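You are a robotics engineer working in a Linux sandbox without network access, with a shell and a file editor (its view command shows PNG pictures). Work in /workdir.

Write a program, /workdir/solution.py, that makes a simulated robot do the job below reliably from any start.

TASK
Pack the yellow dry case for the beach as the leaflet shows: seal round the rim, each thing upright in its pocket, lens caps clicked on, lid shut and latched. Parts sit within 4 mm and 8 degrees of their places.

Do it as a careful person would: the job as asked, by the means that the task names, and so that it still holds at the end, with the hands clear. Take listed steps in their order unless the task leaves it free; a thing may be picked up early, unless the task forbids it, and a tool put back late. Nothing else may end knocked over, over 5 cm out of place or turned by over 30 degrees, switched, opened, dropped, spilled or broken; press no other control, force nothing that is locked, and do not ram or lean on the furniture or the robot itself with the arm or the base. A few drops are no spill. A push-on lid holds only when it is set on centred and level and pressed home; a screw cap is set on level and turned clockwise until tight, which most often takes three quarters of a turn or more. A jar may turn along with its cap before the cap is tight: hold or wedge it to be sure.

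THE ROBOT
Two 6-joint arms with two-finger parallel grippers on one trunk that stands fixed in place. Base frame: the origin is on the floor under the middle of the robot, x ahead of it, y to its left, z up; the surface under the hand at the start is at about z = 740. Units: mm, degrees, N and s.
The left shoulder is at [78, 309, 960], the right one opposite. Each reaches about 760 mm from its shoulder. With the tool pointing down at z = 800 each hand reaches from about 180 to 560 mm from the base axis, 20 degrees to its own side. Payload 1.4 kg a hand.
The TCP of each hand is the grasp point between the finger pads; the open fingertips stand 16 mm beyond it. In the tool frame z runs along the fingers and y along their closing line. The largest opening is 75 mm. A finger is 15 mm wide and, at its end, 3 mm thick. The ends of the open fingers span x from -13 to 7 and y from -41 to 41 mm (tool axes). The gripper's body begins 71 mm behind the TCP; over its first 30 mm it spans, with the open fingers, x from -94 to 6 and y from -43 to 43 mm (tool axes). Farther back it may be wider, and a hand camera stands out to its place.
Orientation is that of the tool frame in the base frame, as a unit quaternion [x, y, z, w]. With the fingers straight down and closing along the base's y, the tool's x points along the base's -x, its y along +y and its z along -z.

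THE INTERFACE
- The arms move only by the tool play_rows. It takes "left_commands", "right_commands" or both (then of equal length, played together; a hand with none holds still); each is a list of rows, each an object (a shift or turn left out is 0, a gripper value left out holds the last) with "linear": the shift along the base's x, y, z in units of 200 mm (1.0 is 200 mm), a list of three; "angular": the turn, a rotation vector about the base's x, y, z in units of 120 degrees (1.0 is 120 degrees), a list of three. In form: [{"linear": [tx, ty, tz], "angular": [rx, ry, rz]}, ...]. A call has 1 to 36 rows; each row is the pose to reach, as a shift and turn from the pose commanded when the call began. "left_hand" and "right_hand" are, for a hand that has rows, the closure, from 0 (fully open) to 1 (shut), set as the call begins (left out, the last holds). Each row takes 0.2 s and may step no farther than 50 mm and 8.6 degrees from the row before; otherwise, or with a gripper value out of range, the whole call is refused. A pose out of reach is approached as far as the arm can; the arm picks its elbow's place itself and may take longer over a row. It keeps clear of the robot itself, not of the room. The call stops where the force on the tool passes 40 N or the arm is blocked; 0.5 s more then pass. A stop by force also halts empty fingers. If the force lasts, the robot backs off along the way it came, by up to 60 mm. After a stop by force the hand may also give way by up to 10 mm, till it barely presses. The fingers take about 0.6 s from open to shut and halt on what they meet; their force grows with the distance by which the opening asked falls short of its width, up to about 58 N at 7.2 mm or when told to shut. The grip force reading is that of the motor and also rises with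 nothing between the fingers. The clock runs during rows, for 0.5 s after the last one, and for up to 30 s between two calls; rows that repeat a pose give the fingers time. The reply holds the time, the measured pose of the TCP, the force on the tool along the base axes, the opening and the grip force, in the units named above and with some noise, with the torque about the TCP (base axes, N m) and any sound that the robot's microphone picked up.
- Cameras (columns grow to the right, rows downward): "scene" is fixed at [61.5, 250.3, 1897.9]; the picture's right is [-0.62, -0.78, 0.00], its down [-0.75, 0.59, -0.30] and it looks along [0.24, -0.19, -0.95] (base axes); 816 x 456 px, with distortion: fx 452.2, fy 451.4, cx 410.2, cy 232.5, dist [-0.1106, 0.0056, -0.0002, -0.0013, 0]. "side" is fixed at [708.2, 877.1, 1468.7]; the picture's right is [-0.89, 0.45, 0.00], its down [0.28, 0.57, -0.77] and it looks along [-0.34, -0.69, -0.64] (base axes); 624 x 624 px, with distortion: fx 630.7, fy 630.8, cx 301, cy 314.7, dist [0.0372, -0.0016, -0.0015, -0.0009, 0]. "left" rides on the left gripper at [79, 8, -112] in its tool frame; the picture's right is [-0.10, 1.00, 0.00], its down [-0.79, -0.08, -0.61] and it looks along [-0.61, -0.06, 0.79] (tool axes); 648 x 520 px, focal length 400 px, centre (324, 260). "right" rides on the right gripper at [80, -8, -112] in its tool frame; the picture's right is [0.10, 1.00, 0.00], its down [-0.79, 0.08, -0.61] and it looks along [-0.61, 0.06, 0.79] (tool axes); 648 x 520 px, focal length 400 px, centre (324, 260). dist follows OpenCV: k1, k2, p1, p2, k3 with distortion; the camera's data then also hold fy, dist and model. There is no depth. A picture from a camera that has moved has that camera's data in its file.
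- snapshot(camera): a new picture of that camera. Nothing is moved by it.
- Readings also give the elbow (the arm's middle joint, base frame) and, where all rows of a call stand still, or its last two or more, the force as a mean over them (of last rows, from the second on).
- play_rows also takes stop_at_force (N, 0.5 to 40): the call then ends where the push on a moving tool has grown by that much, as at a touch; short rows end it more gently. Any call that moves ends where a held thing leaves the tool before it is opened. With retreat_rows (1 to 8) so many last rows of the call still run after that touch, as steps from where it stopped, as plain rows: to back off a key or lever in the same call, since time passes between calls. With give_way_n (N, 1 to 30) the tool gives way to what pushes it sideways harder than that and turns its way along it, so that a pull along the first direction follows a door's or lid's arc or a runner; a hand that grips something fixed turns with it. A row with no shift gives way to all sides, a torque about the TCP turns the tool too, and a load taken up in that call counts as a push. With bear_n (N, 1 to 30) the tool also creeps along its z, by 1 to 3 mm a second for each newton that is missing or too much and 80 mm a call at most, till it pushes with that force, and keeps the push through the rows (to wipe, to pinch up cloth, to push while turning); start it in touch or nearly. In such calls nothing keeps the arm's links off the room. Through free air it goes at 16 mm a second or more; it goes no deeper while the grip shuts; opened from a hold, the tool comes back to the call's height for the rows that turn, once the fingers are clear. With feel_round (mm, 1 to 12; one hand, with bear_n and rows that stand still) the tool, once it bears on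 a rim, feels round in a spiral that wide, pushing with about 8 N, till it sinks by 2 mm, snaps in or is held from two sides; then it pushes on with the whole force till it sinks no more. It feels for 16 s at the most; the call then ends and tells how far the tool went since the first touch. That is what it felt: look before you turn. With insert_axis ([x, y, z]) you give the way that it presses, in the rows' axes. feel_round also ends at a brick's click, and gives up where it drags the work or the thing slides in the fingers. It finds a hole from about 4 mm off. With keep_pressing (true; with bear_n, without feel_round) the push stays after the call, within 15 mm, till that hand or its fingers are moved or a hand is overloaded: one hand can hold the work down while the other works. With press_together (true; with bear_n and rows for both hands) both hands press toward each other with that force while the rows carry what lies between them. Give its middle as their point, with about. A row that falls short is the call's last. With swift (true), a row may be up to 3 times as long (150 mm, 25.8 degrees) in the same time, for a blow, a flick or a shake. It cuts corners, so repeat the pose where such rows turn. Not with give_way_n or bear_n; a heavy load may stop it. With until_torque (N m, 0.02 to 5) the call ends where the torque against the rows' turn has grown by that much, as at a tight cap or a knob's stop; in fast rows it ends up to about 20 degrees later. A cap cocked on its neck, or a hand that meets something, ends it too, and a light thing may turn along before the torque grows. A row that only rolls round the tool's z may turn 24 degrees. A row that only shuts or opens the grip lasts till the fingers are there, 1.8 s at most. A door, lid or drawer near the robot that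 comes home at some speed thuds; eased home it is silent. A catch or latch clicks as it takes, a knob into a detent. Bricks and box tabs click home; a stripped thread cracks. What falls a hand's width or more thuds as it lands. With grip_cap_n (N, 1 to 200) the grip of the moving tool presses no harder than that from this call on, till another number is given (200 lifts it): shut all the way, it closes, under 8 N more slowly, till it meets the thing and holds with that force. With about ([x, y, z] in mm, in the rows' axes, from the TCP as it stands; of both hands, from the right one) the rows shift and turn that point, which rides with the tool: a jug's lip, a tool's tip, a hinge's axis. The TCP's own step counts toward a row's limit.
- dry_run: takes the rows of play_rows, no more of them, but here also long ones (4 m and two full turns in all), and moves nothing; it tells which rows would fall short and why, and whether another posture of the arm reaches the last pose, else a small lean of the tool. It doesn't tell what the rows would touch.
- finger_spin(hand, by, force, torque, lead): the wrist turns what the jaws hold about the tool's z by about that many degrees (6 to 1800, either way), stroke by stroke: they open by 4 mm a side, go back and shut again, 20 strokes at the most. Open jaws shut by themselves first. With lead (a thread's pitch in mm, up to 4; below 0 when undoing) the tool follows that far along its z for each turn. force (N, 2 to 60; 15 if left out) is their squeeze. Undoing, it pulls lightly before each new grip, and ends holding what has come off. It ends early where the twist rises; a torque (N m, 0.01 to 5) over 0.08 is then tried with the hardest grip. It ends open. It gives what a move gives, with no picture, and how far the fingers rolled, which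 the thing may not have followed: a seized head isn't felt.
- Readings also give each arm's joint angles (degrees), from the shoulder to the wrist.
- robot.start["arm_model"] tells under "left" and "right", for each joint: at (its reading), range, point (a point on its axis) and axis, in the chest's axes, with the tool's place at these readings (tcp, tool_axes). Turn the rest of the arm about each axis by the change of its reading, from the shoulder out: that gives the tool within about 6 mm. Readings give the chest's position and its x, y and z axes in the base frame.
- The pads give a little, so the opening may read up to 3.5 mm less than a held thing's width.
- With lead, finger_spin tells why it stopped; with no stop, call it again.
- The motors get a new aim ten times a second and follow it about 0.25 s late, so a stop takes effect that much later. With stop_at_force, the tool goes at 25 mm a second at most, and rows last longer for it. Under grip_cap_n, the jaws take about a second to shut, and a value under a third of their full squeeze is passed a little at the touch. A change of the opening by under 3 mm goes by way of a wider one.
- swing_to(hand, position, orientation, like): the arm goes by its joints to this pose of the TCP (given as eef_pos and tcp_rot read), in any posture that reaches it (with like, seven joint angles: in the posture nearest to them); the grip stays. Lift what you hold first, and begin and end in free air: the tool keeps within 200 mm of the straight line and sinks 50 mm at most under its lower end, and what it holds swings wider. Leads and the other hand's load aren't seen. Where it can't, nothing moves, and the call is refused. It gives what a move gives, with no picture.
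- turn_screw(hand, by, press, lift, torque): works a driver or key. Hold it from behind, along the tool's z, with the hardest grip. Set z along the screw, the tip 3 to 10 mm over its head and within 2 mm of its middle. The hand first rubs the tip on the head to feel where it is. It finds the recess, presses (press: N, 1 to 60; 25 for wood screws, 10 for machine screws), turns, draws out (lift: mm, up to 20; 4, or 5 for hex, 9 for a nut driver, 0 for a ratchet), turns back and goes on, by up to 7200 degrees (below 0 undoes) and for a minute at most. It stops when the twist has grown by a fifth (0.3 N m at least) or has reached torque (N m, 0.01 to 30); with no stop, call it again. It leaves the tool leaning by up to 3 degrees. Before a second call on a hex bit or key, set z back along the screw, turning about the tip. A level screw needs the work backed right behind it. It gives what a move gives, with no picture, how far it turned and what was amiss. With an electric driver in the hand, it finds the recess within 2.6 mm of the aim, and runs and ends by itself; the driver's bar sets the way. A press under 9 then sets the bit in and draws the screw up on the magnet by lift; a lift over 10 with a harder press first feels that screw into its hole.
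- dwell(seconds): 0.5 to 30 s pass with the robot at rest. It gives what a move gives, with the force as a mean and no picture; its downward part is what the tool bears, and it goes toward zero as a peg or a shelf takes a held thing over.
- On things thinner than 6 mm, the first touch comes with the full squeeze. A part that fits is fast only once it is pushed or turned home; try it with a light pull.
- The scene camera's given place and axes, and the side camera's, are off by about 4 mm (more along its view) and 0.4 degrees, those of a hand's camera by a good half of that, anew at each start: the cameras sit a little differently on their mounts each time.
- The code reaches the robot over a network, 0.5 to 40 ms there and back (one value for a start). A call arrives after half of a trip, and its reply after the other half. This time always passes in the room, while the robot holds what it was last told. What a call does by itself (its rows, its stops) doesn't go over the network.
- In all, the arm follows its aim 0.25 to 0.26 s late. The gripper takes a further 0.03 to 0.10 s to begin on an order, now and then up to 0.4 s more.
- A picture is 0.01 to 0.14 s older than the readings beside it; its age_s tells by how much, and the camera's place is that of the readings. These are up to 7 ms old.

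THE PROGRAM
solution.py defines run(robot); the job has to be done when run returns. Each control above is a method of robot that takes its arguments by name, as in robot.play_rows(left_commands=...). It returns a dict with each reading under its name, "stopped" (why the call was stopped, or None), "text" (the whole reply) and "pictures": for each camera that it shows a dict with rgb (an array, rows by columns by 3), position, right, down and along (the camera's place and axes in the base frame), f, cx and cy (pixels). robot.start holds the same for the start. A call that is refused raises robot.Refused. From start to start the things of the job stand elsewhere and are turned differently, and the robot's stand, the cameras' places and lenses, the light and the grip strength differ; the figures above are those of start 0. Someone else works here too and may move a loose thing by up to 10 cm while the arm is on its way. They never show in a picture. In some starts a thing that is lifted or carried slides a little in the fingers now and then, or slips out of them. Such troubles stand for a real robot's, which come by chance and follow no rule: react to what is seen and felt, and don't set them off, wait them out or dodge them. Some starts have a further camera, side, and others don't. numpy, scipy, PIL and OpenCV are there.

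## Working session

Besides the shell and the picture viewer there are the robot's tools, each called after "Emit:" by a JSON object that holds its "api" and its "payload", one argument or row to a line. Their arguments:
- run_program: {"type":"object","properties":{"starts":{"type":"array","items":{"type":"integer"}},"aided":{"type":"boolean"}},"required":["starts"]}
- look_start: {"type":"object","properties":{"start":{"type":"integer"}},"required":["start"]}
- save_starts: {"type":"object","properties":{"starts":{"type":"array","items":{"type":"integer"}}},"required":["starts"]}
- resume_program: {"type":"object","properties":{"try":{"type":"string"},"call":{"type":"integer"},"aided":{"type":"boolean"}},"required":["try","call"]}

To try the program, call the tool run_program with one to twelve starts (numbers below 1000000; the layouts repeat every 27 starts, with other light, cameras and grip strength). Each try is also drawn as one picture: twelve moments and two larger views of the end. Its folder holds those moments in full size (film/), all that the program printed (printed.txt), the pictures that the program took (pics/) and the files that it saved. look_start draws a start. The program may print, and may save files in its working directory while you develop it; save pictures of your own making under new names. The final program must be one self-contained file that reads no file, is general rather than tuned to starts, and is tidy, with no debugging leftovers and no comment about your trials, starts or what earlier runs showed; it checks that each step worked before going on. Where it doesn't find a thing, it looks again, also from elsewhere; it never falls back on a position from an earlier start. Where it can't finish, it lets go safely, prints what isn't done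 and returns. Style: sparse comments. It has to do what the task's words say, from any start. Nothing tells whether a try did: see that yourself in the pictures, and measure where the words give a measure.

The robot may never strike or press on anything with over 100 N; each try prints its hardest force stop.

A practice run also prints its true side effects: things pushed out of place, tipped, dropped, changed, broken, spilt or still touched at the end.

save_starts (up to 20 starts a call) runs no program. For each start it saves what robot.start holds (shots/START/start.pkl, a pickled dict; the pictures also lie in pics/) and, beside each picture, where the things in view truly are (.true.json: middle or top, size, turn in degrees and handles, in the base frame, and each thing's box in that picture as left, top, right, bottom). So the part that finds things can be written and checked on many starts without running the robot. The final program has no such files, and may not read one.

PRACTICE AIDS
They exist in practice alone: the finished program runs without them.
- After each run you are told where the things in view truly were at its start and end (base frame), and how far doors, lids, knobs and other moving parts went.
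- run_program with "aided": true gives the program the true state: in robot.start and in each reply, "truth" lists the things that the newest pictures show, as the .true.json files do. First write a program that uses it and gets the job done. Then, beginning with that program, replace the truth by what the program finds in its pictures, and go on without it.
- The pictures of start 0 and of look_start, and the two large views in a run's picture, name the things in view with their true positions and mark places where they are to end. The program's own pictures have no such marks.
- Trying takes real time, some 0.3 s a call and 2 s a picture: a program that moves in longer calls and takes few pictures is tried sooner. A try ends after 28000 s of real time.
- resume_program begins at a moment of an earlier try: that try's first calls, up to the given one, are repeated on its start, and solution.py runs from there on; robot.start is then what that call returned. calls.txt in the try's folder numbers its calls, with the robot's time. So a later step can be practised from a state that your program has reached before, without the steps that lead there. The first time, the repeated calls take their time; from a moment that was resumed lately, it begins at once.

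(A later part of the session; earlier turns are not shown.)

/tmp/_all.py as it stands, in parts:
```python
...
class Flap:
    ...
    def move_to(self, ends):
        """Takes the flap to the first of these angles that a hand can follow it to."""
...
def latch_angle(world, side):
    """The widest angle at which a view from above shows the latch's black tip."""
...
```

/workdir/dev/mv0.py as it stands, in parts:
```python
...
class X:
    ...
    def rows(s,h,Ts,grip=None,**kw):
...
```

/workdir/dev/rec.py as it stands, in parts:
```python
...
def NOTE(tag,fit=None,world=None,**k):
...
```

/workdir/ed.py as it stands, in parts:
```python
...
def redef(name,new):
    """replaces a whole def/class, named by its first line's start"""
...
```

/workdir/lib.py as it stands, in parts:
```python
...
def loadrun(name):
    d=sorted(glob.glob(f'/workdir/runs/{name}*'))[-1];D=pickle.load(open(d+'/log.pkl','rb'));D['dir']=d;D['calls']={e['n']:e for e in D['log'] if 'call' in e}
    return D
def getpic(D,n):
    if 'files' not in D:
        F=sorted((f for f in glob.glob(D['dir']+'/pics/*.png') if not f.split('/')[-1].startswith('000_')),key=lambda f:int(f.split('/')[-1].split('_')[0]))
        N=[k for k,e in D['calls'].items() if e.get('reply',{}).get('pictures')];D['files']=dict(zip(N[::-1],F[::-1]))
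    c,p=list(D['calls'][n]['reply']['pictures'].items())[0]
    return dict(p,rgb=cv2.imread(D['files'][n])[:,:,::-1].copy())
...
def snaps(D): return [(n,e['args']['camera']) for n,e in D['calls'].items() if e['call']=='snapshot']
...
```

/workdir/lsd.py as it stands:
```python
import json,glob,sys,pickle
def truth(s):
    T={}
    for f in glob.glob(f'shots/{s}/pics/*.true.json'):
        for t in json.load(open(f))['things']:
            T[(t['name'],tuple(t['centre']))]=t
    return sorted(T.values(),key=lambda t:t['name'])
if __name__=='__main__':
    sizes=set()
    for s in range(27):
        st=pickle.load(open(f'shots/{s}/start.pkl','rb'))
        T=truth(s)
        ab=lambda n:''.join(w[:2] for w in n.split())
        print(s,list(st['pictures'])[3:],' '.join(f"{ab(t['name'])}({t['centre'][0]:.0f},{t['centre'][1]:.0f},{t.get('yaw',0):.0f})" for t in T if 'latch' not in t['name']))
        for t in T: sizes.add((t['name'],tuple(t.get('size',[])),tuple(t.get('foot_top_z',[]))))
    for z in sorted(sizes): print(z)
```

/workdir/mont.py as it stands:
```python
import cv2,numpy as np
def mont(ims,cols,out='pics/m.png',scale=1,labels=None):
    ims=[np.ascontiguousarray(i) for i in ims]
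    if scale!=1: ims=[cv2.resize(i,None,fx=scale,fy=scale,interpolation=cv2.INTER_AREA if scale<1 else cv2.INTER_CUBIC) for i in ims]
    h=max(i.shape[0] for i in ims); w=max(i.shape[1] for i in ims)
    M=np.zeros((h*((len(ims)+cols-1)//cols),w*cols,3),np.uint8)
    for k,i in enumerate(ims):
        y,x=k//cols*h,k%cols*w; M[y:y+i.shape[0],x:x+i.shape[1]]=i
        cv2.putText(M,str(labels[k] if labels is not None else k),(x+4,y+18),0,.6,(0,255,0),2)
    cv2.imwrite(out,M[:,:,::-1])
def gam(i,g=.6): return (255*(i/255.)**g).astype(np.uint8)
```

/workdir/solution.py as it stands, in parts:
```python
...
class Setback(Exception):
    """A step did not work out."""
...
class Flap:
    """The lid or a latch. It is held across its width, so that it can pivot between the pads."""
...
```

```bash
cd /workdir && cat src/i_close.py dev/rec.py lib.py res.py ed.py mk.py mkw.py
```

```text
# ---------------------------------------------------------------- lid and latches

class Flap:
    """The lid or a latch. It is held across its width, so that it can pivot between the pads."""

    def __init__(self, world, side=0):
        self.world, self.side, self.name = world, side, "latch" if side else "lid"
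        self.point, self.width = ((0, -5, 49), 30) if side else ((0, -105, 52), 44)

    @property
    def angle(self):
        return self.world.latches[self.side] if self.side else self.world.lid

    @angle.setter
    def angle(self, angle):
        if self.side:
            self.world.latches[self.side] = angle
        else:
            self.world.lid = angle

    def frame(self, angle):
        return latch_frame(self.side, angle) if self.side else lid_frame(angle)

    def tool(self, angle, yaw, tilt):
        return self.world.case @ tool(apply(self.frame(angle), self.point), yaw, tilt) @ shift(z=-10)

    def angle_at(self, T):
        """Its angle when the pads hold it with the tool at T."""
        angles = np.arange(-10, 130, 0.5)
        points = (self.world.case @ self.frame(angles) @ [*self.point, 1])[:, :3]
        return angles[norm(points - apply(T, (0, 0, 10)), axis=1).argmin()]

    def plan(self, arm, end):
        """The cheapest run of the tool's tilt along the arc: (cost, yaw, angles, tilts)."""
        start, tilts = self.angle, np.arange(-30, 111, 2.5)
        angles = np.linspace(start, end, int(abs(end - start) / 8) + 2)
        change = (tilts[:, None] - tilts) / 5
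        plans = []
        for yaw in (90, -90):
            total, before = None, []
            for k, self.angle in enumerate(angles):
                poses, around = self.tool(self.angle, yaw, tilts), self.world.fixtures()
                cost = pose_costs(arm, poses, np.full(len(tilts), self.width + 12), around, 0, 0, 5, k in (0, len(angles) - 1))
                cost += (tilts / 150) ** 2
                if k:
                    ways = total + np.where(abs(change) > 3, np.inf, 0.05 * change ** 2)
                    before.append(ways.argmin(1))
                    cost += ways.min(1)
                total = cost
            path = [total.argmin()]
            for back in before[::-1]:
                path.insert(0, back[path[0]])
            plans.append((total.min(), yaw, angles, tilts[path]))
        self.angle = start
        return min(plans, key=lambda p: p[0])

    def sighting(self, arm):
        """How far the lid's handle is seen off its reckoned place."""
        T = self.world.case @ self.frame(self.angle)
        fit = Fit([shape_source(arm.look(), LID)], T, (2.5, 2.5, 4, 0.3, 0.3, 0.3), T @ shift(*self.point))
        NOTE("handle", d=fit.step @ fit.basis, fit=fit)
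        return apply(fit.T, self.point) - apply(T, self.point) if fit.quality > 0.45 else np.zeros(3)

    def swing(self, arm, yaw, angles, tilts):
        """Follows a plan, and presses a latch on until it clicks; tells whether the flap got there."""
        world, clicks, opening = self.world, arm.clicks, self.width + 14
        world.park(world.other(arm))
        arm.travel(way_out(self.tool(angles[0], yaw, tilts[0]), 45, 0), world.solids(arm), opening)
        off = np.zeros(3) if self.side else self.sighting(arm)
        stations = np.arange(4 * len(angles) - 3) / 4
        fine = [np.interp(stations, range(len(angles)), values) for values in (angles, tilts)]
        poses = [shift(*off * angle / angles[0]) @ self.tool(angle, yaw, tilt) for angle, tilt in zip(*fine)]

        def follows():
            return abs(arm.opening - self.width) < 2 and norm(gap(arm.read, arm.command)[:3]) < 24

        is_fine = not arm.move(poses[0], 6) and norm(gap(arm.pose, poses[0])[:3]) < 7
        if is_fine:
            arm.settle(poses[0], 0.8, 2)
            arm.grip(self.width - 3.4, 5)
        for first in range(1, len(poses), 8):
            is_fine = is_fine and follows() and not arm.play([arm.aim(T) for T in poses[first:first + 8]]) and follows()
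            if is_fine:
                self.angle = self.angle_at(arm.pose)
            NOTE("swing", ok=is_fine, at=self.angle, lead=gap(arm.read, arm.command)[:3] @ world.case[:3, :3], width=arm.opening)
        if is_fine and self.side:
            press_home(arm, world.case[:3, 1] * 3, clicks, 28)
        arm.relax()
        arm.grip(opening, 4)
        arm.move(way_out(arm.pose, 45, 0), 8)
        return arm.clicks > clicks if self.side else is_fine

    def move_to(self, ends):
        """Takes the flap to the first of these angles that a hand can follow it to."""
        for end in ends:
            (cost, *plan), arm = min(((self.plan(arm, end), arm) for arm in self.world.arms), key=lambda p: p[0][0])
            if np.isfinite(cost):
                NOTE("plan", name=self.name, hand=arm.hand, end=end, yaw=plan[0], tilts=plan[2][[0, -1]])
                return self.swing(arm, *plan)
        raise Setback("no hand can follow the %s" % self.name)


def colours_at(view, points):
    """The colours at those of the points that the view shows."""
    seen = view.sees(points)
    return View.sample(view.image, view.project(points))[seen]


def shut_lid(world):
    handle = np.array(list(itertools.product(range(-16, 17, 4), (-106, -102, -98), [56])))
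    for attempt in range(4):
        try:
            world.view_case((0, 20, LIP_Z))
            Flap(world).move_to(range(0, 40, 3))
        except Setback as trouble:
            NOTE("SETBACK", why=str(trouble))
            pass
        left_at, world.lid = world.lid, 0
        try:
            view, case = world.view_case((0, -70, LIP_Z))
            colours = colours_at(view, apply(case, handle))
            if len(colours) and np.mean(colours[:, 0] > 1.8 * colours[:, 2]) > 0.7:
                return
        except Setback:
            pass
        world.lid = left_at if left_at > 70 and attempt % 2 == 0 else LID_OPEN
    raise Setback("the lid does not shut")


def latch_angle(world, side):
    """The widest angle at which a view from above shows the latch's black tip."""
    view, case = world.view_case((side * 55, -105, 45))
    tip = np.array(list(itertools.product(range(-10, 11, 4), [-5], (47, 50))))
    for angle in range(LATCH_OPEN, 0, -5):
        colours = colours_at(view, apply(case @ latch_frame(side, angle), tip))
        if len(colours) and np.mean(colours.max(1) < 0.48) > 0.6:
            return angle
    return 0


def shut_latch(world, side):
    latch = Flap(world, side)
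    for _ in range(4):
        has_clicked = latch.move_to((0, 4, 8, 12))
        latch.angle = latch_angle(world, side)
        NOTE("latch", clicked=has_clicked, angle=latch.angle)
        if has_clicked and latch.angle <= 15:
            latch.angle = 0
            return
        latch.angle = max(latch.angle, 5)
    raise Setback("a latch does not catch")


# ---------------------------------------------------------------- the job

def run(robot):
    world = World(robot)
    try:
        world.survey()
        NOTE("ck", world=world)
        finish(world)
    except (Setback, robot.Refused) as trouble:
        missing = [place[0] for place in PLACES if place not in world.filled]
        missing += ["lid"] * bool(world.lid) + ["latch" for angle in world.latches.values() if angle]
        print("Stopped: %s. Not done: %s." % (trouble, ", ".join(missing)))
    for arm in world.arms:
        try:
            world.park(arm)
        except Setback as trouble:
            print("The %s arm stays where it is: %s." % (arm.hand, trouble))


def finish(world):
    for place in PLACES:
        if place not in world.filled:
            pack(world, place)
    shut_lid(world)
    for side in (-1, 1):
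        shut_latch(world, side)
    print("The case is packed, shut and latched.")


import pickle as _pk, time as _tm, traceback as _tb, sys as _sys, copy as _cp
np.set_printoptions(precision=1,suppress=True,linewidth=250)
_NM={'wide lens':'wide lens','macro lens':'macro lens','large lens cap':'large cap','small lens cap':'small cap','orange power bank':'power bank','spare phone':'phone','spare battery':'battery','silica gel canister':'canister','pocket card reader':'card reader','camera card':'card','case seal':'seal','dry case':'case','slotted block':'stand'}
def _tT(t): return flat(*t['centre'][:2],t['yaw'],t['foot_top_z'][0])
class Rec:
    """records calls"""
    def __init__(s,robot):
        s._r=robot; s.start=robot.start; s.Refused=robot.Refused; s.log=[]; s.n=0; s.out=open('o.txt','w')
    def __getattr__(s,name):
        def f(**k):
            s.n+=1
            try: r=getattr(s._r,name)(**k)
            except s.Refused as e: s.log.append(dict(n=s.n,call=name,args=k,refused=str(e))); print(s.n,'REFUSED',e,file=s.out); raise
            s.log.append(dict(n=s.n,call=name,args=k,reply={a:(b if a!='pictures' else {c:{x:y for x,y in p.items() if x!='rgb'} for c,p in b.items()}) for a,b in r.items()}))
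            ex=[x for x in r['text'].split('\n') if not x.startswith(('left_','right_','chest','t:','taken','stops so far')) and 'joints allow' not in x]
            if ex and name!='snapshot': print(s.n,'TEXT',' | '.join(ex)[:260],file=s.out,flush=True)
            return r
        return f
def NOTE(tag,fit=None,world=None,**k):
    e=dict(n=REC.n,tag=tag,**k);s=' '.join(f'{a}={str(b).replace("np.float64","")}' for a,b in k.items())
    if fit:
        s+=f' q={fit.quality:.2f}/{fit.count}';e['T']=fit.sources[0][1]@fit.T;e['eye']=fit.sources[0][0].T
        e['marks']=[(x.uv.astype(np.float32),*np.float32(x.measure(3))) for x in fit.sights(fit.step)]
    if world:
        w=_cp.copy(world);w.robot=w.scene=w.state=None
        e['world']=_cp.deepcopy(dict(vars(w),arms=[{a:b for a,b in vars(x).items() if a not in('robot','state')} for x in w.arms],loose=[(t.name,t.T) for t in w.loose]))
    REC.log.append(e);print(REC.n,tag,' '.join(s.split()).replace('[ ','['),file=REC.out,flush=True)
def restore(robot,d):
    w=World(robot)
    for k,v in d.items():
        if k not in('robot','scene','state','arms','loose'): setattr(w,k,v)
    for a,x in zip(w.arms,d['arms']): vars(a).update(x)
    w.loose=[Thing(*t) for t in d['loose']]
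    return w
_run=globals().get('run')
def run(robot):
    global REC
    REC=Rec(robot); t=_tm.process_time()
    try: globals().get('main',_run)(REC)
    except Exception: _tb.print_exc(limit=-4,file=_sys.stdout);_tb.print_exc(limit=-4,file=REC.out)
    finally: print(REC.n,'cpu',round(_tm.process_time()-t),file=REC.out,flush=True);_pk.dump(dict(start=robot.start,log=REC.log),open('log.pkl','wb'))
import glob,pickle,time,sys,json
_src=''.join(open(f).read() for f in sorted(glob.glob('/workdir/src/*.py')))
open('/tmp/_all.py','w').write(_src)
exec(compile(_src,'/tmp/_all.py','exec'))
from mont import *
from lsd import truth
np.set_printoptions(precision=2,suppress=True,linewidth=170)
NM={'wide lens':'wide lens','macro lens':'macro lens','large lens cap':'large cap','small lens cap':'small cap','orange power bank':'power bank','spare phone':'phone','spare battery':'battery','silica gel canister':'canister','pocket card reader':'card reader','camera card':'card','case seal':'seal','dry case':'case','slotted block':'stand'}
def tT(t): return flat(*t['centre'][:2],t['yaw'],t['foot_top_z'][0])
def shot(s): return pickle.load(open(f'/workdir/shots/{s}/start.pkl','rb'))
def drawfit(f,k=0,size=330,pad=14):
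    v=f.sources[k][0];ss=[s for s in f.sights(f.step) if s.view is v]
    if not ss: return cv2.resize(gam(v.picture['rgb']),(size,size))
    s=ss[0];o,w=s.measure(3);lo,hi=s.uv.min(0)-pad,s.uv.max(0)+pad;z=size/(hi-lo).max();c=(lo+hi)/2
    A=np.array([[-z,0,size/2+z*c[0]],[0,-z,size/2+z*c[1]]]);im=cv2.warpAffine(gam(v.picture['rgb'],.65),A,(size,size),flags=cv2.INTER_CUBIC)
    for u,e,ww in zip(s.uv@A[:,:2].T+A[:,2],o,w): cv2.circle(im,tuple((u*8).round().astype(int)),6,(0,255,0) if abs(e)<.8 and ww>.3 else (255,0,0),-1,cv2.LINE_AA,3)
    return im
def loadrun(name):
    d=sorted(glob.glob(f'/workdir/runs/{name}*'))[-1];D=pickle.load(open(d+'/log.pkl','rb'));D['dir']=d;D['calls']={e['n']:e for e in D['log'] if 'call' in e}
    return D
def getpic(D,n):
    if 'files' not in D:
        F=sorted((f for f in glob.glob(D['dir']+'/pics/*.png') if not f.split('/')[-1].startswith('000_')),key=lambda f:int(f.split('/')[-1].split('_')[0]))
        N=[k for k,e in D['calls'].items() if e.get('reply',{}).get('pictures')];D['files']=dict(zip(N[::-1],F[::-1]))
    c,p=list(D['calls'][n]['reply']['pictures'].items())[0]
    return dict(p,rgb=cv2.imread(D['files'][n])[:,:,::-1].copy())
class Replay:
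    """feeds recorded replies back in order"""
    class Refused(Exception): pass
    class End(BaseException): pass
    def __init__(s,D,upto=10**9): s.D=D;s.start=D['start'];s.n=0;s.upto=upto;s.log=[]
    def note(s,*a,**k): pass
    def __getattr__(s,name):
        def f(**k):
            s.n+=1;e=s.D['calls'].get(s.n)
            if e is None or s.n>s.upto or e['call']!=name: raise s.End(s.n,name)
            r=dict(e['reply'])
            if r.get('pictures'): r['pictures']={list(r['pictures'])[0]:getpic(s.D,s.n)}
            return r
        return f
def state_at(D,n):
    while n>0 and 'left_eef_pos' not in D['calls'][n].get('reply',{}): n-=1
    return D['calls'][n]['reply'] if n else D['start']
def snaps(D): return [(n,e['args']['camera']) for n,e in D['calls'].items() if e['call']=='snapshot']
def NOTE(*a,**k): pass
def restore(D,n=10**9):
    d=[e for e in D['log'] if e.get('world') and e['n']<=n][-1]['world'];w=World(Replay(D))
    for k,v in d.items():
        if k not in('robot','scene','state','arms','loose'): setattr(w,k,v)
    for a,x in zip(w.arms,d['arms']): vars(a).update(x)
    w.loose=[Thing(*t) for t in d['loose']]
    return w
def viewat(D,w,n):
    w.state.update(state_at(D,n));a=w.arms[D['calls'][n]['args']['camera']=='right'];return a,a.view_of(getpic(D,n))
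import sys,base64,glob,pickle
# res.py RUN CALL devfile : builds solution.py resuming with the checkpoint at that call
from lib import loadrun
D=loadrun(sys.argv[1]);e=[e for e in D['log'] if e.get('world') and e['n']<=int(sys.argv[2])][-1]
s=''.join(open(f).read() for f in sorted(glob.glob('src/*.py'))+['dev/rec.py',sys.argv[3]])
open('solution.py','w').write(s+'\nimport base64\nCK=_pk.loads(base64.b64decode(%r))\n'%base64.b64encode(pickle.dumps(e['world'])))
print(D['dir'],'call',e['n'])
import glob
def sub(a,b,n=1):
    F=[f for f in sorted(glob.glob('/workdir/src/*.py')) if a in open(f).read()]
    assert len(F)==1 or (F and n!=1),(F,a[:70])
    for f in F:
        s=open(f).read();assert n!=1 or s.count(a)==1,(s.count(a),a[:70]);open(f,'w').write(s.replace(a,b))
def redef(name,new):
    """replaces a whole def/class, named by its first line's start"""
    F=[f for f in sorted(glob.glob('/workdir/src/*.py')) if '\n'+name in open(f).read()];assert len(F)==1,(F,name)
    L=open(F[0]).read().split('\n');I=[k for k,l in enumerate(L) if l.startswith(name)];assert len(I)==1,name
    i=I[0];ind=len(name)-len(name.lstrip());j=i+1
    while j<len(L) and (not L[j].strip() or len(L[j])-len(L[j].lstrip())>ind): j+=1
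    while not L[j-1].strip(): j-=1
    if not new: i-=1 if ind else 2
    open(F[0],'w').write('\n'.join(L[:i]+(new.strip('\n').split('\n') if new else [])+L[j:]))
from lib import *
# usage: mk.py RUN tagprefix n1 n2 ... : draws the marks of fits
def marks(D,e,size=440,pad=25,full=False):
    n=max(k for k,c in snaps(D) if k<=e['n']);im=gam(getpic(D,n)['rgb'],.65)
    if not e.get('marks'): return cv2.resize(im[::-1,::-1],(size,size*520//648))
    uv,o,w=e['marks'][0];lo,hi=(np.array([0,0]),np.array([648,520])) if full else (uv.min(0)-pad,uv.max(0)+pad);z=size/(hi-lo).max();c=(lo+hi)/2
    A=np.array([[-z,0,size/2+z*c[0]],[0,-z,size/2+z*c[1]]]);im=cv2.warpAffine(im,A,(size,size),flags=cv2.INTER_CUBIC)
    for u,x,ww in zip(uv@A[:,:2].T+A[:,2],o,w): cv2.circle(im,tuple((u*8).round().astype(int)),7,(0,255,0) if abs(x)<.8 and ww>.3 else (255,0,0),-1,cv2.LINE_AA,3)
    return im
if __name__=='__main__':
    D=loadrun(sys.argv[1]);N=[int(a) for a in sys.argv[3:] if a.isdigit()];full='full' in sys.argv
    E=[e for e in D['log'] if e.get('tag','').startswith(sys.argv[2]) and (not N or e['n'] in N)]
    nm=[a[5:] for a in sys.argv if a.startswith('name=')]
    if nm: E=[e for e in E if nm[0] in e.get('name','')]
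    E=E[:12];size=600 if len(E)<3 else 440 if len(E)<7 else 340
    mont([marks(D,e,size,full=full) for e in E],min(len(E),3 if len(E)<7 else 4),labels=[f"{e['n']} {e.get('name','')}" for e in E])
from lib import *
import os
def world(s):
    class R: start=shot(s)
    w=World(R)
    for a in w.arms:
        P=park_pose(a.hand);w.state[a.hand+'_eef_pos']=P[:3,3];w.state[a.hand+'_tcp_rot']=Rotation.from_matrix(P[:3,:3]).as_quat()
    for t in truth(s):
        n=NM.get(t['name'])
        if n=='case': w.case=tT(t)
        elif n and n!='stand': w.loose.append(Thing(n,tT(t)))
        if n=='phone': w.loose.append(Thing('stand',tT(t)@shift(0,-25,-6)))
    LF=[(553,-248,-94),(744,-379,-93),(690,-308,-94),(680,-187,-99),(702,-153,-97),(741,-301,-93),(670,-210,-97),(693,-332,-91),(656,-192,-90),(749,-232,-96),(693,-425,-90),(629,-383,-87),(760,-204,-96),(658,-393,-83),(598,-305,-99),(630,-367,-87),(758,-228,-96),(633,-179,-92),(650,-283,-95),(584,-219,-86),(580,-320,-86),(682,-322,-93),(650,-205,-86),(718,-164,-97),(681,-236,-104),(693,-276,-80),(742,-364,-92)]
    w.front_x=min(t.T[0,3] for t in w.loose);w.leaflet=flat(*LF[s]);w.wall_y=min(-520,min(t.T[1,3] for t in w.loose)-235)
    return w
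```

```bash
cd /workdir && python3 - <<'E'
from ed import *
redef('def shut_latch','''
def shut_latch(world, side):
    latch = Flap(world, side)
    for _ in range(4):
        if latch.move_to((0, 4, 8, 12)):
            latch.angle = 0
            return
        latch.angle = max(latch_angle(world, side), 5)
        NOTE("latch", angle=latch.angle)
    raise Setback("a latch does not catch")
''')
E
cat src/*.py dev/rec.py > solution.py; python3 -c "import solution"; ls runs; df -h /workdir | tail -1; du -sh runs
```

```text
003_start0
004_start0
005_start0
006_start0
007_start0
008_start0
008_start3
009_start13
009_start14
010_start0
011_start0
011_start14
012_start14
013_start14
014_start14
/dev/vda        252G  2.1G   80G   3% /
450M	runs
```

Emit:
{"api": "run_program", "payload": {
  "starts": [0,1,2],
  "aided": true
}}

```text
start 0: the program ran to its end; ended at 1427 s after 778 calls; force stops 0; side effects: none; picture: runs/015_start0/film.png
truly, at the start (base frame, mm): dry case middle [398.0, 46.0, 766.0], turned -91.0 degrees; wide lens middle [245.0, 548.0, 767.0], turned 92.0 degrees; macro lens middle [226.0, 334.0, 771.0], turned 72.0 degrees; spare phone middle [454.0, -234.0, 779.0], turned -86.0 degrees; camera card middle [402.0, -197.0, 762.0], turned -86.0 degrees; camera card middle [408.0, -277.0, 762.0], turned -86.0 degrees; orange power bank middle [305.0, -352.0, 769.0], turned -176.0 degrees; spare battery middle [236.0, -144.0, 766.0], turned -131.0 degrees; spare battery middle [314.0, -295.0, 766.0], turned -33.0 degrees; spare battery middle [235.0, -210.0, 766.0], turned -91.0 degrees; pocket card reader middle [337.0, -180.0, 763.0], turned -18.0 degrees; silica gel canister middle [253.0, -292.0, 763.0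], turned 80.0 degrees; case seal middle [451.0, 449.0, 746.0], turned -96.0 degrees; large lens cap middle [207.0, 452.0, 746.0], turned -17.0 degrees; small lens cap middle [212.0, 246.0, 746.0], turned 169.0 degrees; right dry case latch middle [271.0, -19.0, 769.0], turned to 65.0 degrees (shut 0.0, open 65.0)
truly, at the end (base frame, mm): dry case middle [398.0, 46.0, 766.0], turned -91.0 degrees; wide lens middle [439.0, 129.0, 779.0], turned 30.0 degrees; macro lens middle [359.0, 131.0, 783.0], turned -64.0 degrees; spare phone middle [453.0, 7.0, 785.0], turned -91.0 degrees; camera card middle [402.0, -197.0, 762.0], turned -86.0 degrees; camera card middle [408.0, -277.0, 762.0], turned -86.0 degrees; orange power bank middle [409.0, 29.0, 781.0], turned -92.0 degrees; spare battery middle [354.0, 45.0, 778.0], turned -91.0 degrees; spare battery middle [354.0, 15.0, 778.0], turned -91.0 degrees; spare battery middle [355.0, 73.0, 778.0], turned -91.0 degrees; pocket card reader middle [337.0, -180.0, 763.0], turned -18.0 degrees; silica gel canister middle [407.0, -53.0, 775.0], turned 3.0 degrees; case seal middle [398.0, 45.0, 782.0], turned -92.0 degrees; large lens cap middle [439.0, 129.0, 806.0], turned 147.0 degrees; small lens cap middle [359.0, 131.0, 814.0], turned 93.0 degrees; left dry case latch middle [274.0, 117.0, 769.0], turned to 65.0 degrees (shut 0.0, open 65.0)
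truly, parts that move: right dry case latch turns from 0 (shut) to 65 (open) degrees: 65 at the start, 65 to 65 on the way, 65 at the end; left dry case latch turns from 0 (shut) to 65 (open) degrees: 65 at the start, 65 to 65 on the way, 65 at the end; dry case lid turns from 0 (shut) to 122 (open) degrees: 122 at the start, 122 to 122 on the way, 122 at the end
Stopped: the canister does not stay in its place. Not done: canister, card reader, card, card, lid, latch, latch.

start 1: the program ran to its end; ended at 242 s after 101 calls; force stops 0; side effects: none; picture: runs/015_start1/film.png
truly, at the start (base frame, mm): dry case middle [517.0, 50.0, 766.0], turned -90.0 degrees; wide lens middle [369.0, 388.0, 767.0], turned -86.0 degrees; macro lens middle [386.0, 308.0, 771.0], turned -125.0 degrees; spare phone middle [604.0, -253.0, 779.0], turned -87.0 degrees; camera card middle [552.0, -215.0, 762.0], turned -87.0 degrees; camera card middle [556.0, -295.0, 762.0], turned -87.0 degrees; orange power bank middle [533.0, -126.0, 769.0], turned -180.0 degrees; spare battery middle [395.0, -397.0, 766.0], turned 116.0 degrees; spare battery middle [341.0, -105.0, 766.0], turned 61.0 degrees; spare battery middle [736.0, -115.0, 766.0], turned -14.0 degrees; pocket card reader middle [342.0, -255.0, 763.0], turned -151.0 degrees; silica gel canister middle [479.0, -221.0, 763.0], turned 0.0 degrees; case seal middle [657.0, 388.0, 746.0], turned -159.0 degrees; large lens cap middle [422.0, 619.0, 746.0], turned -66.0 degrees; small lens cap middle [369.0, 222.0, 746.0], turned 103.0 degrees; left dry case latch middle [392.0, 118.0, 769.0], turned to 65.0 degrees (shut 0.0, open 65.0)
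truly, at the end (base frame, mm): dry case middle [518.0, 50.0, 766.0], turned -90.0 degrees; wide lens middle [369.0, 388.0, 767.0], turned -86.0 degrees; macro lens middle [386.0, 308.0, 771.0], turned -125.0 degrees; spare phone middle [604.0, -253.0, 779.0], turned -87.0 degrees; camera card middle [552.0, -215.0, 762.0], turned -87.0 degrees; camera card middle [556.0, -295.0, 762.0], turned -87.0 degrees; orange power bank middle [533.0, -126.0, 769.0], turned -180.0 degrees; spare battery middle [395.0, -397.0, 766.0], turned 116.0 degrees; spare battery middle [341.0, -105.0, 766.0], turned 61.0 degrees; spare battery middle [736.0, -115.0, 766.0], turned -14.0 degrees; pocket card reader middle [342.0, -255.0, 763.0], turned -151.0 degrees; silica gel canister middle [479.0, -221.0, 763.0], turned 0.0 degrees; case seal middle [518.0, 50.0, 782.0], turned 90.0 degrees; large lens cap middle [422.0, 619.0, 746.0], turned -66.0 degrees; small lens cap middle [369.0, 222.0, 746.0], turned 103.0 degrees; left dry case latch middle [392.0, 118.0, 769.0], turned to 65.0 degrees (shut 0.0, open 65.0)
truly, parts that move: left dry case latch turns from 0 (shut) to 65 (open) degrees: 65 at the start, 65 to 65 on the way, 65 at the end; right dry case latch turns from 0 (shut) to 65 (open) degrees: 65 at the start, 65 to 65 on the way, 65 at the end; dry case lid turns from 0 (shut) to 122 (open) degrees: 122 at the start, 88.2 to 122 on the way, 122 at the end
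Stopped: no hand can bring the seal to its place. Not done: seal, wide lens, macro lens, large cap, small cap, power bank, phone, battery, battery, battery, canister, card reader, card, card, lid, latch, latch.

start 2: the program ran to its end; ended at 564 s after 263 calls; force stops 0; side effects: none; picture: runs/015_start2/film.png
truly, at the start (base frame, mm): dry case middle [467.0, 100.0, 766.0], turned -90.0 degrees; wide lens middle [402.0, 665.0, 767.0], turned -75.0 degrees; macro lens middle [609.0, 536.0, 771.0], turned 83.0 degrees; spare phone middle [573.0, -228.0, 779.0], turned -94.0 degrees; camera card middle [526.0, -185.0, 762.0], turned -94.0 degrees; camera card middle [520.0, -265.0, 762.0], turned -94.0 degrees; orange power bank middle [390.0, -133.0, 769.0], turned -49.0 degrees; spare battery middle [358.0, -385.0, 766.0], turned 20.0 degrees; spare battery middle [644.0, -166.0, 766.0], turned 104.0 degrees; spare battery middle [345.0, -212.0, 766.0], turned -91.0 degrees; pocket card reader middle [529.0, -108.0, 763.0], turned -130.0 degrees; silica gel canister middle [308.0, -136.0, 763.0], turned 105.0 degrees; case seal middle [687.0, 349.0, 746.0], turned -1.0 degrees; large lens cap middle [442.0, 419.0, 746.0], turned -90.0 degrees; small lens cap middle [360.0, 558.0, 746.0], turned 71.0 degrees; left dry case latch middle [342.0, 168.0, 769.0], turned to 65.0 degrees (shut 0.0, open 65.0)
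truly, at the end (base frame, mm): dry case middle [467.0, 100.0, 766.0], turned -90.0 degrees; wide lens middle [506.0, 183.0, 779.0], turned 59.0 degrees; macro lens middle [427.0, 184.0, 783.0], turned -32.0 degrees; spare phone middle [573.0, -228.0, 779.0], turned -94.0 degrees; camera card middle [526.0, -185.0, 762.0], turned -94.0 degrees; camera card middle [520.0, -265.0, 762.0], turned -94.0 degrees; orange power bank middle [374.0, -150.0, 750.0], turned -56.0 degrees; spare battery middle [358.0, -385.0, 766.0], turned 20.0 degrees; spare battery middle [644.0, -166.0, 766.0], turned 104.0 degrees; spare battery middle [345.0, -212.0, 766.0], turned -91.0 degrees; pocket card reader middle [529.0, -108.0, 763.0], turned -130.0 degrees; silica gel canister middle [308.0, -136.0, 763.0], turned 105.0 degrees; case seal middle [468.0, 100.0, 782.0], turned -90.0 degrees; large lens cap middle [506.0, 183.0, 806.0], turned -31.0 degrees; small lens cap middle [427.0, 184.0, 814.0], turned -80.0 degrees; left dry case latch middle [342.0, 168.0, 769.0], turned to 65.0 degrees (shut 0.0, open 65.0)
truly, parts that move: left dry case latch turns from 0 (shut) to 65 (open) degrees: 65 at the start, 65 to 65 on the way, 65 at the end; dry case lid turns from 0 (shut) to 122 (open) degrees: 122 at the start, 122 to 122 on the way, 122 at the end; right dry case latch turns from 0 (shut) to 65 (open) degrees: 65 at the start, 65 to 65 on the way, 65 at the end
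Stopped: the power bank does not stay in its place. Not done: power bank, phone, battery, battery, battery, canister, card reader, card, card, lid, latch, latch.
```

```bash
cd /workdir && grep -E "plan|inspect|SETBACK|SLID|lost|TEXT|moved|elsewhere|cpu" runs/015_start0/o.txt | cut -c1-170 | head -70
```

```text
82 plan name=seal hand=left cost=0.9 last=True tilt=5
110 inspect name=seal qs=[90.8 91.4 88. ] high=0.1 q=0.91/209
110 plan name=wide lens hand=left cost=0.3 last=True tilt=0
134 inspect name=wide lens qs=[82. 84.5 84.5] high=-0.0 q=0.82/157
134 plan name=macro lens hand=left cost=0.0 last=True tilt=0
156 inspect name=macro lens qs=[78.3 82.9 82.8] high=0.0 q=0.78/56
156 plan name=large cap hand=left cost=0.8 last=True tilt=5
176 TEXT heard: snap
180 inspect name=large cap qs=[95.5 96.4 96.6] high=0.0 q=0.96/194
180 plan name=small cap hand=left cost=0.8 last=True tilt=5
201 TEXT heard: snap
205 inspect name=small cap qs=[95.5 98.6 98.5] high=0.1 q=0.96/159
205 plan name=power bank hand=right cost=0.0 last=True tilt=5
230 inspect name=power bank qs=[77.3 94.2 96. ] high=4.4 q=0.96/105
232 inspect name=power bank qs=[81. 88.9 87.1] high=0.0 q=0.81/103
232 plan name=phone hand=right cost=0.2 last=True tilt=10
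255 inspect name=phone qs=[91.6 91.8 94.1] high=0.0 q=0.92/69
255 plan name=battery hand=right cost=0.3 last=True tilt=5
280 inspect name=battery qs=[70.3 76.6 86.9] high=5.0 q=0.87/71
282 inspect name=battery qs=[62. 81. 77.8] high=7.0 q=0.81/50
282 plan name=battery hand=left cost=0.3 last=True tilt=0
347 inspect name=battery qs=[67.9 75.7 82.3] high=6.4 q=0.82/67
349 inspect name=battery qs=[75.1 88.4 86.3] high=6.2 q=0.88/50
349 plan name=battery hand=left cost=0.3 last=True tilt=0
416 inspect name=battery qs=[69.5 78.7 84.1] high=5.8 q=0.84/67
418 inspect name=battery qs=[83.9 95. 90.5] high=0.0 q=0.84/48
418 plan name=battery hand=right cost=0.6 last=True tilt=0
442 inspect name=battery qs=[67.9 77.9 85.7] high=5.6 q=0.86/69
444 inspect name=battery qs=[63.2 81.7 76.8] high=6.7 q=0.82/50
444 plan name=battery hand=left cost=0.6 last=True tilt=0
459 SLID name=battery q=0.82/80
521 inspect name=battery qs=[84.3 91.7 92.2] high=0.0 q=0.84/83
521 plan name=battery hand=right cost=0.6 last=True tilt=0
544 inspect name=battery qs=[71.6 74.5 83.1] high=0.0 q=0.72/63
544 plan name=canister hand=right cost=0.8 last=True tilt=0
568 inspect name=canister qs=[63.9 95. 96.3] high=5.7 q=0.96/49
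570 inspect name=canister qs=[68.6 95.5 94. ] high=8.4 q=0.95/34
570 plan name=canister hand=right cost=0.8 last=True tilt=0
595 inspect name=canister qs=[67.1 94.6 95.8] high=6.2 q=0.96/47
597 inspect name=canister qs=[68.6 96.1 95.1] high=8.9 q=0.96/34
597 plan name=canister hand=right cost=0.8 last=True tilt=0
606 SLID name=canister q=0.71/64
620 inspect name=canister qs=[67.6 96.9 96.9] high=4.9 q=0.97/48
622 inspect name=canister qs=[67.5 96.5 96. ] high=9.1 q=0.96/34
622 plan name=canister hand=right cost=0.8 last=True tilt=0
631 SLID name=canister q=0.88/61
645 inspect name=canister qs=[66.7 94.4 95.3] high=6.1 q=0.95/48
647 inspect name=canister qs=[67.4 98.1 97.6] high=8.8 q=0.98/34
647 plan name=canister hand=right cost=0.8 last=True tilt=0
672 inspect name=canister qs=[64.5 95. 96. ] high=6.0 q=0.96/46
674 inspect name=canister qs=[70.9 97.2 96.5] high=8.1 q=0.97/34
674 plan name=canister hand=right cost=0.8 last=True tilt=0
697 inspect name=canister qs=[71. 94.8 95.7] high=5.6 q=0.96/47
699 inspect name=canister qs=[70.9 97. 95.9] high=8.2 q=0.97/34
699 plan name=canister hand=right cost=0.8 last=True tilt=0
709 SLID name=canister q=0.88/60
723 inspect name=canister qs=[64.1 95. 96.2] high=5.9 q=0.96/48
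725 inspect name=canister qs=[62.6 97.5 97. ] high=9.3 q=0.98/34
725 plan name=canister hand=right cost=0.8 last=True tilt=0
735 SLID name=canister q=0.90/66
749 inspect name=canister qs=[64.6 94.8 95.9] high=6.1 q=0.96/48
751 inspect name=canister qs=[66.5 96.4 95.3] high=8.6 q=0.96/34
751 plan name=canister hand=right cost=0.8 last=True tilt=0
760 SLID name=canister q=0.93/65
775 inspect name=canister qs=[67.8 95.5 95.7] high=6.0 q=0.96/47
777 inspect name=canister qs=[72.5 97.8 97.4] high=8.3 q=0.98/34
778 cpu 100
```

```bash
cd /workdir && for s in 1 2; do echo == $s; grep -E "plan|inspect|SETBACK|SLID|lost|TEXT|moved|elsewhere|cpu" runs/015_start$s/o.txt | cut -c1-170 | head -50; done
```

```text
== 1
52 plan name=seal hand=left cost=0.9 last=True tilt=0
80 inspect name=seal qs=[42.7 88.7 88.4] high=15.0 q=0.89/206
82 inspect name=seal qs=[41.7 87.9 88. ] high=15.2 q=0.88/198
82 plan name=seal hand=right cost=0.8 last=True tilt=10
88 plan name=lid hand=left end=88 yaw=90 tilts=[72.5 62.5]
101 cpu 43
== 2
57 plan name=seal hand=left cost=0.9 last=True tilt=5
86 inspect name=seal qs=[93.1 93.6 93.6] high=0.1 q=0.93/215
86 plan name=wide lens hand=left cost=0.3 last=True tilt=5
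110 inspect name=wide lens qs=[69.6 72.4 74.3] high=-0.0 q=0.70/192
110 plan name=macro lens hand=left cost=1.2 last=True tilt=35
118 TEXT stopped in row 5 (left hand): the held thing left the tool; the commanded pose is now the measured one
118 SETBACK why=the macro lens is not in the fingers
123 lost view=[519. 492.8 1104.1]
125 plan name=macro lens hand=left cost=0.6 last=True tilt=25
149 inspect name=macro lens qs=[70.5 65.7 70.9] high=0.0 q=0.71/85
149 plan name=large cap hand=left cost=0.8 last=True tilt=5
170 TEXT heard: snap
174 inspect name=large cap qs=[91.3 90.9 92.1] high=0.0 q=0.91/200
174 plan name=small cap hand=left cost=0.8 last=True tilt=5
194 TEXT heard: snap
198 inspect name=small cap qs=[95.2 97.8 97.8] high=0.1 q=0.95/163
198 plan name=power bank hand=left cost=0.4 last=True tilt=20
206 SETBACK why=the power bank is not in the fingers
207 TEXT stopped in row 1 (left hand): the held thing left the tool; the commanded pose is now the measured one
212 lost view=[382.1 -141.1 1070.5]
214 plan name=power bank hand=left cost=0.4 last=True tilt=20
220 plan name=power bank hand=left cost=0.4 last=True tilt=20
226 plan name=power bank hand=left cost=0.6 last=True tilt=25
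232 plan name=power bank hand=left cost=0.4 last=True tilt=20
238 plan name=power bank hand=left cost=0.4 last=True tilt=20
244 plan name=power bank hand=left cost=0.4 last=True tilt=20
250 plan name=power bank hand=left cost=0.6 last=True tilt=25
256 plan name=power bank hand=left cost=0.4 last=True tilt=20
263 cpu 49
```

```bash
cd /workdir && awk '$1>=110 && $1<=126 || $1>=198 && $1<=220' runs/015_start2/o.txt | cut -c1-190; python3 - <<'E'
from lib import *
D=loadrun('015_start2')
for n in list(range(114,122))+list(range(202,210)):
    e=D['calls'][n];r=e['reply']
    if e['call']=='snapshot': print(n,'snap');continue
    a=e['args'];rows=a['left_commands']
    print(n,r['t'],len(rows),np.array(rows[-1]['linear'])*200,a.get('left_hand'),r['left_eef_pos'],r['left_grip_width'],r['left_grip_force'],r['stopped'],r.get('heard'))
E
```

```text
110 case d=[-1.2 0.9 0.1 0.2 0.1 0.2] q=0.89/208
110 inspect name=wide lens qs=[69.6 72.4 74.3] high=-0.0 q=0.70/192
110 ck 
110 plan name=macro lens hand=left cost=1.2 last=True tilt=35
112 spot name=macro lens radius=0 merit=1.56 q=0.66/107
115 at grip miss=[-0.3 0.1 0.6 0.1 0.2 -0.2]
116 gripped width=46.1 slid=[0. 0. -0.8 0. 0.2 0. ] force=54.1
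118 TEXT stopped in row 5 (left hand): the held thing left the tool; the commanded pose is now the measured one
118 SETBACK why=the macro lens is not in the fingers
121 ck 
123 lost view=[519. 492.8 1104.1]
125 spot name=macro lens radius=125 merit=1.83 q=0.94/53
125 spot name=large cap radius=0 merit=1.83 q=0.96/146
125 plan name=macro lens hand=left cost=0.6 last=True tilt=25
198 case d=[-0.4 -0.7 0.5 0. 0.2 0.1] q=0.88/320
198 inspect name=small cap qs=[95.2 97.8 97.8] high=0.1 q=0.95/163
198 ck 
198 plan name=power bank hand=left cost=0.4 last=True tilt=20
200 spot name=power bank radius=0 merit=1.9 q=0.96/121
200 spot name=card reader radius=0 merit=1.84 q=0.91/52
200 spot name=battery radius=0 merit=1.68 q=0.75/126
203 at grip miss=[0.3 0.4 0.1 0.3 0. -0.2]
204 gripped width=20.6 slid=[0.3 0. -0.2 -0. 0.2 0. ] force=54.2
206 SETBACK why=the power bank is not in the fingers
207 TEXT stopped in row 1 (left hand): the held thing left the tool; the commanded pose is now the measured one
209 ck 
212 lost view=[382.1 -141.1 1070.5]
214 spot name=power bank radius=125 merit=1.38 q=0.58/88
214 spot name=card reader radius=0 merit=1.84 q=0.93/42
214 spot name=battery radius=0 merit=1.5 q=0.61/84
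214 spot name=canister radius=0 merit=1.59 q=0.87/42
214 plan name=power bank hand=left cost=0.4 last=True tilt=20
217 spot name=power bank radius=0 merit=1.12 q=0.36/111
220 spot name=power bank radius=125 merit=1.39 q=0.58/87
220 spot name=card reader radius=0 merit=1.85 q=0.94/41
220 spot name=battery radius=0 merit=1.48 q=0.59/83
220 spot name=canister radius=0 merit=1.61 q=0.91/41
220 plan name=power bank hand=left cost=0.4 last=True tilt=20
114 241.4 7 [ 11.85   3.51 -39.28] None [613.5, 534.5, 790.6] 58.9 0.0 None None
115 242.3 2 [ 0.58 -0.13 -0.99] None [614.4, 534.3, 789.0] 58.9 0.0 None None
116 244.0 5 [0. 0. 0.] 1.0 [614.7, 534.4, 788.6] 46.1 54.1 None None
117 244.9 2 [-0.56  0.14  6.99] None [611.3, 533.4, 791.2] 46.1 54.5 None None
118 246.8 5 [-10.06  -3.    33.32] None [605.3, 531.1, 828.0] 0.0 40.4 stopped in row 5 (left hand): the held thing left the tool; the commanded pose is now the measured one None
119 247.5 1 [0. 0. 0.] None [605.3, 531.1, 828.1] 0.0 40.4 None None
120 249.2 4 [0. 0. 0.] 0.21333333333333337 [604.2, 531.5, 827.1] 59.4 0.1 None None
121 251.5 9 [-16.84  -4.26  51.47] None [587.5, 526.7, 878.6] 59.4 0.0 None None
202 376.7 7 [  4.69  -5.25 -40.58] None [390.9, -125.3, 788.1] 33.3 0.1 None None
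203 377.6 2 [ 1.18 -0.31 -0.61] None [391.8, -126.0, 787.4] 33.3 0.1 None None
204 379.3 5 [0. 0. 0.] 1.0 [391.6, -125.9, 787.2] 20.6 54.2 None None
205 380.2 2 [-1.16  0.29  6.61] None [390.8, -124.0, 790.0] 20.6 54.2 None None
206 381.8 5 [-3.95  4.5  34.43] None [386.0, -118.9, 823.6] 0.0 38.9 None None
207 382.7 1 [-1.8   1.79 -3.41] None [386.2, -118.9, 823.7] 0.0 39.0 stopped in row 1 (left hand): the held thing left the tool; the commanded pose is now the measured one None
208 384.2 4 [0. 0. 0.] 0.56 [386.2, -119.7, 824.4] 33.0 0.0 None None
209 386.6 9 [-6.04  6.18 54.83] None [380.3, -113.5, 877.1] 33.0 0.1 None None
```

```bash
cd /workdir && awk '$1>=52 && $1<=101' runs/015_start1/o.txt | cut -c1-190
```

```text
52 spot name=wide lens radius=90 merit=1.39 q=0.61/131
52 spot name=macro lens radius=0 merit=1.72 q=0.85/51
52 spot name=small cap radius=0 merit=1.74 q=0.88/92
52 ck 
52 plan name=seal hand=left cost=0.9 last=True tilt=0
54 spot name=seal radius=0 merit=1.43 q=0.79/378
57 at grip miss=[0.1 0.2 0.1 0.2 0.1 0.1]
58 gripped width=5.1 slid=[-0.3 -0. -0.2 0. -0.2 -0. ] force=49.8
61 held name=seal kept=0.89 slid=0.89 d=[1.9 -0.1 0.1 -0.2 0.1 -0.1] wide=[-0. 0.1 -0. ] q=0.89/201
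63 held name=seal kept=0.83 slid=0.83 d=[1.9 -0.1 0.2 -0.5 0.2 -0.3] wide=[0. 0. -0.] q=0.83/202
63 case d=[-0.5 -1.2 0.1 -0. -0.2 -0. ] q=0.79/324
65 held name=seal kept=0.83 slid=0.84 d=[1.9 -0.1 0.4 -0.8 -0.2 -0.3] wide=[-0. 0.1 -0.1] q=0.83/203
65 case d=[0.1 -0.9 0. -0. -0.1 -0. ] q=0.81/307
69 over off=[-0.1 -0.2 4. -0. 0. -0.1] lead=[-0. -1.4 0.2 -0.7 -0. 0. ]
70 held name=seal kept=0.84 slid=0.85 d=[1.8 -0.2 0.5 -0.9 -0.1 -0.3] wide=[-0. 0.2 -0.1] q=0.84/203
70 case d=[0.1 -0.7 0.3 -0. -0.1 -0. ] q=0.80/306
74 over off=[-0.1 0.1 1.7 0.4 -0. 0.1] lead=[0.4 -1.4 1.3 -0.7 0. -0.2]
75 down off=[0.5 -0.1 -4.2 0.4 -0.5 -0.2] lead=[0. -1.1 0.4 -0.3 0. 0.1]
80 case d=[0.2 1.5 2.1 0.4 0. -0.1] q=0.90/626
80 inspect name=seal qs=[42.7 88.7 88.4] high=15.0 q=0.89/206
82 case d=[0.6 1. 1.2 0.3 0. -0.1] q=0.90/636
82 inspect name=seal qs=[41.7 87.9 88. ] high=15.2 q=0.88/198
82 plan name=seal hand=right cost=0.8 last=True tilt=10
85 spot name=seal radius=0 merit=0
88 spot name=seal radius=125 merit=1.32 q=0.72/36
88 plan name=lid hand=left end=88 yaw=90 tilts=[72.5 62.5]
90 handle d=[-3.2 -5.1 8.5 0.1 -0.1 -0.1] q=0.65/319
95 swing ok=True at=111.5 lead=[-0.2 -1.5 2.4] width=43.9
96 swing ok=True at=97.5 lead=[-0.6 -1.4 1.4] width=43.9
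97 swing ok=True at=90.5 lead=[-0.7 -1.5 1.5] width=43.9
101 cpu 43
```

```bash
cd /workdir && python3 - <<'E'
from lib import *
D=loadrun('015_start1')
for n,c in snaps(D):
    if n<54: continue
    r=D['calls'][n]['reply']
    for t in r.get('truth',[]):
        if t['name'] in('case seal','dry case'): print(n,c,{k:v for k,v in t.items() if k in('name','centre','yaw','foot_top_z','tilt')})
print([t for t in D['calls'][80]['reply']['truth'] if 'seal' in t['name']])
D2=loadrun('015_start2')
print([t for t in D2['calls'][214]['reply']['truth'] if 'bank' in t['name']])
mont([gam(getpic(D,n)['rgb'])[::-1,::-1] for n in (70,80,85)]+[gam(getpic(D2,214)['rgb'])[::-1,::-1]],2)
E
cat mont.py
```

```text
54 left {'name': 'dry case', 'centre': [517.0, 50.0, 766.0], 'yaw': -90.0, 'tilt': 0, 'foot_top_z': [740.0, 792.0]}
54 left {'name': 'case seal', 'centre': [657.0, 388.0, 746.0], 'yaw': -159.0, 'tilt': 0, 'foot_top_z': [740.0, 752.0]}
61 left {'name': 'dry case', 'centre': [517.0, 50.0, 766.0], 'yaw': -90.0, 'tilt': 0, 'foot_top_z': [740.0, 792.0]}
61 left {'name': 'case seal', 'centre': [655.0, 389.0, 781.0], 'yaw': -159.0, 'tilt': 1, 'foot_top_z': [773.0, 790.0]}
63 left {'name': 'dry case', 'centre': [517.0, 50.0, 766.0], 'yaw': -90.0, 'tilt': 0, 'foot_top_z': [740.0, 792.0]}
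63 left {'name': 'case seal', 'centre': [520.0, 51.0, 816.0], 'yaw': 91.0, 'tilt': 1, 'foot_top_z': [807.0, 824.0]}
65 left {'name': 'dry case', 'centre': [517.0, 50.0, 766.0], 'yaw': -90.0, 'tilt': 0, 'foot_top_z': [740.0, 792.0]}
65 left {'name': 'case seal', 'centre': [518.0, 51.0, 802.0], 'yaw': 90.0, 'tilt': 0, 'foot_top_z': [794.0, 809.0]}
70 left {'name': 'dry case', 'centre': [517.0, 50.0, 766.0], 'yaw': -90.0, 'tilt': 0, 'foot_top_z': [740.0, 792.0]}
70 left {'name': 'case seal', 'centre': [518.0, 50.0, 801.0], 'yaw': 90.0, 'tilt': 0, 'foot_top_z': [794.0, 809.0]}
80 left {'name': 'dry case', 'centre': [517.0, 50.0, 766.0], 'yaw': -90.0, 'tilt': 0, 'foot_top_z': [740.0, 792.0]}
80 left {'name': 'case seal', 'centre': [519.0, 51.0, 789.0], 'yaw': 90.0, 'tilt': 3, 'foot_top_z': [775.0, 803.0]}
82 left {'name': 'dry case', 'centre': [517.0, 50.0, 766.0], 'yaw': -90.0, 'tilt': 0, 'foot_top_z': [740.0, 792.0]}
82 left {'name': 'case seal', 'centre': [519.0, 51.0, 789.0], 'yaw': 90.0, 'tilt': 3, 'foot_top_z': [775.0, 803.0]}
85 right {'name': 'dry case', 'centre': [517.0, 50.0, 766.0], 'yaw': -90.0, 'tilt': 0, 'foot_top_z': [740.0, 792.0]}
85 right {'name': 'case seal', 'centre': [519.0, 51.0, 789.0], 'yaw': 90.0, 'tilt': 3, 'foot_top_z': [775.0, 803.0]}
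88 left {'name': 'dry case', 'centre': [517.0, 50.0, 766.0], 'yaw': -90.0, 'tilt': 0, 'foot_top_z': [740.0, 792.0]}
88 left {'name': 'case seal', 'centre': [519.0, 51.0, 789.0], 'yaw': 90.0, 'tilt': 3, 'foot_top_z': [775.0, 803.0]}
90 left {'name': 'dry case', 'centre': [517.0, 50.0, 766.0], 'yaw': -90.0, 'tilt': 0, 'foot_top_z': [740.0, 792.0]}
90 left {'name': 'case seal', 'centre': [519.0, 51.0, 789.0], 'yaw': 90.0, 'tilt': 3, 'foot_top_z': [775.0, 803.0]}
[{'name': 'case seal', 'centre': [519.0, 51.0, 789.0], 'size': [314.0, 186.0, 12.0], 'yaw': 90.0, 'tilt': 3, 'foot_top_z': [775.0, 803.0]}]
[{'name': 'orange power bank', 'centre': [374.0, -150.0, 750.0], 'size': [94.0, 21.0, 58.0], 'yaw': -56.0, 'tilt': 90, 'foot_top_z': [740.0, 761.0]}]
import cv2,numpy as np
def mont(ims,cols,out='pics/m.png',scale=1,labels=None):
    ims=[np.ascontiguousarray(i) for i in ims]
    if scale!=1: ims=[cv2.resize(i,None,fx=scale,fy=scale,interpolation=cv2.INTER_AREA if scale<1 else cv2.INTER_CUBIC) for i in ims]
    h=max(i.shape[0] for i in ims); w=max(i.shape[1] for i in ims)
    M=np.zeros((h*((len(ims)+cols-1)//cols),w*cols,3),np.uint8)
    for k,i in enumerate(ims):
        y,x=k//cols*h,k%cols*w; M[y:y+i.shape[0],x:x+i.shape[1]]=i
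        cv2.putText(M,str(labels[k] if labels is not None else k),(x+4,y+18),0,.6,(0,255,0),2)
    cv2.imwrite(out,M[:,:,::-1])
def gam(i,g=.6): return (255*(i/255.)**g).astype(np.uint8)
```

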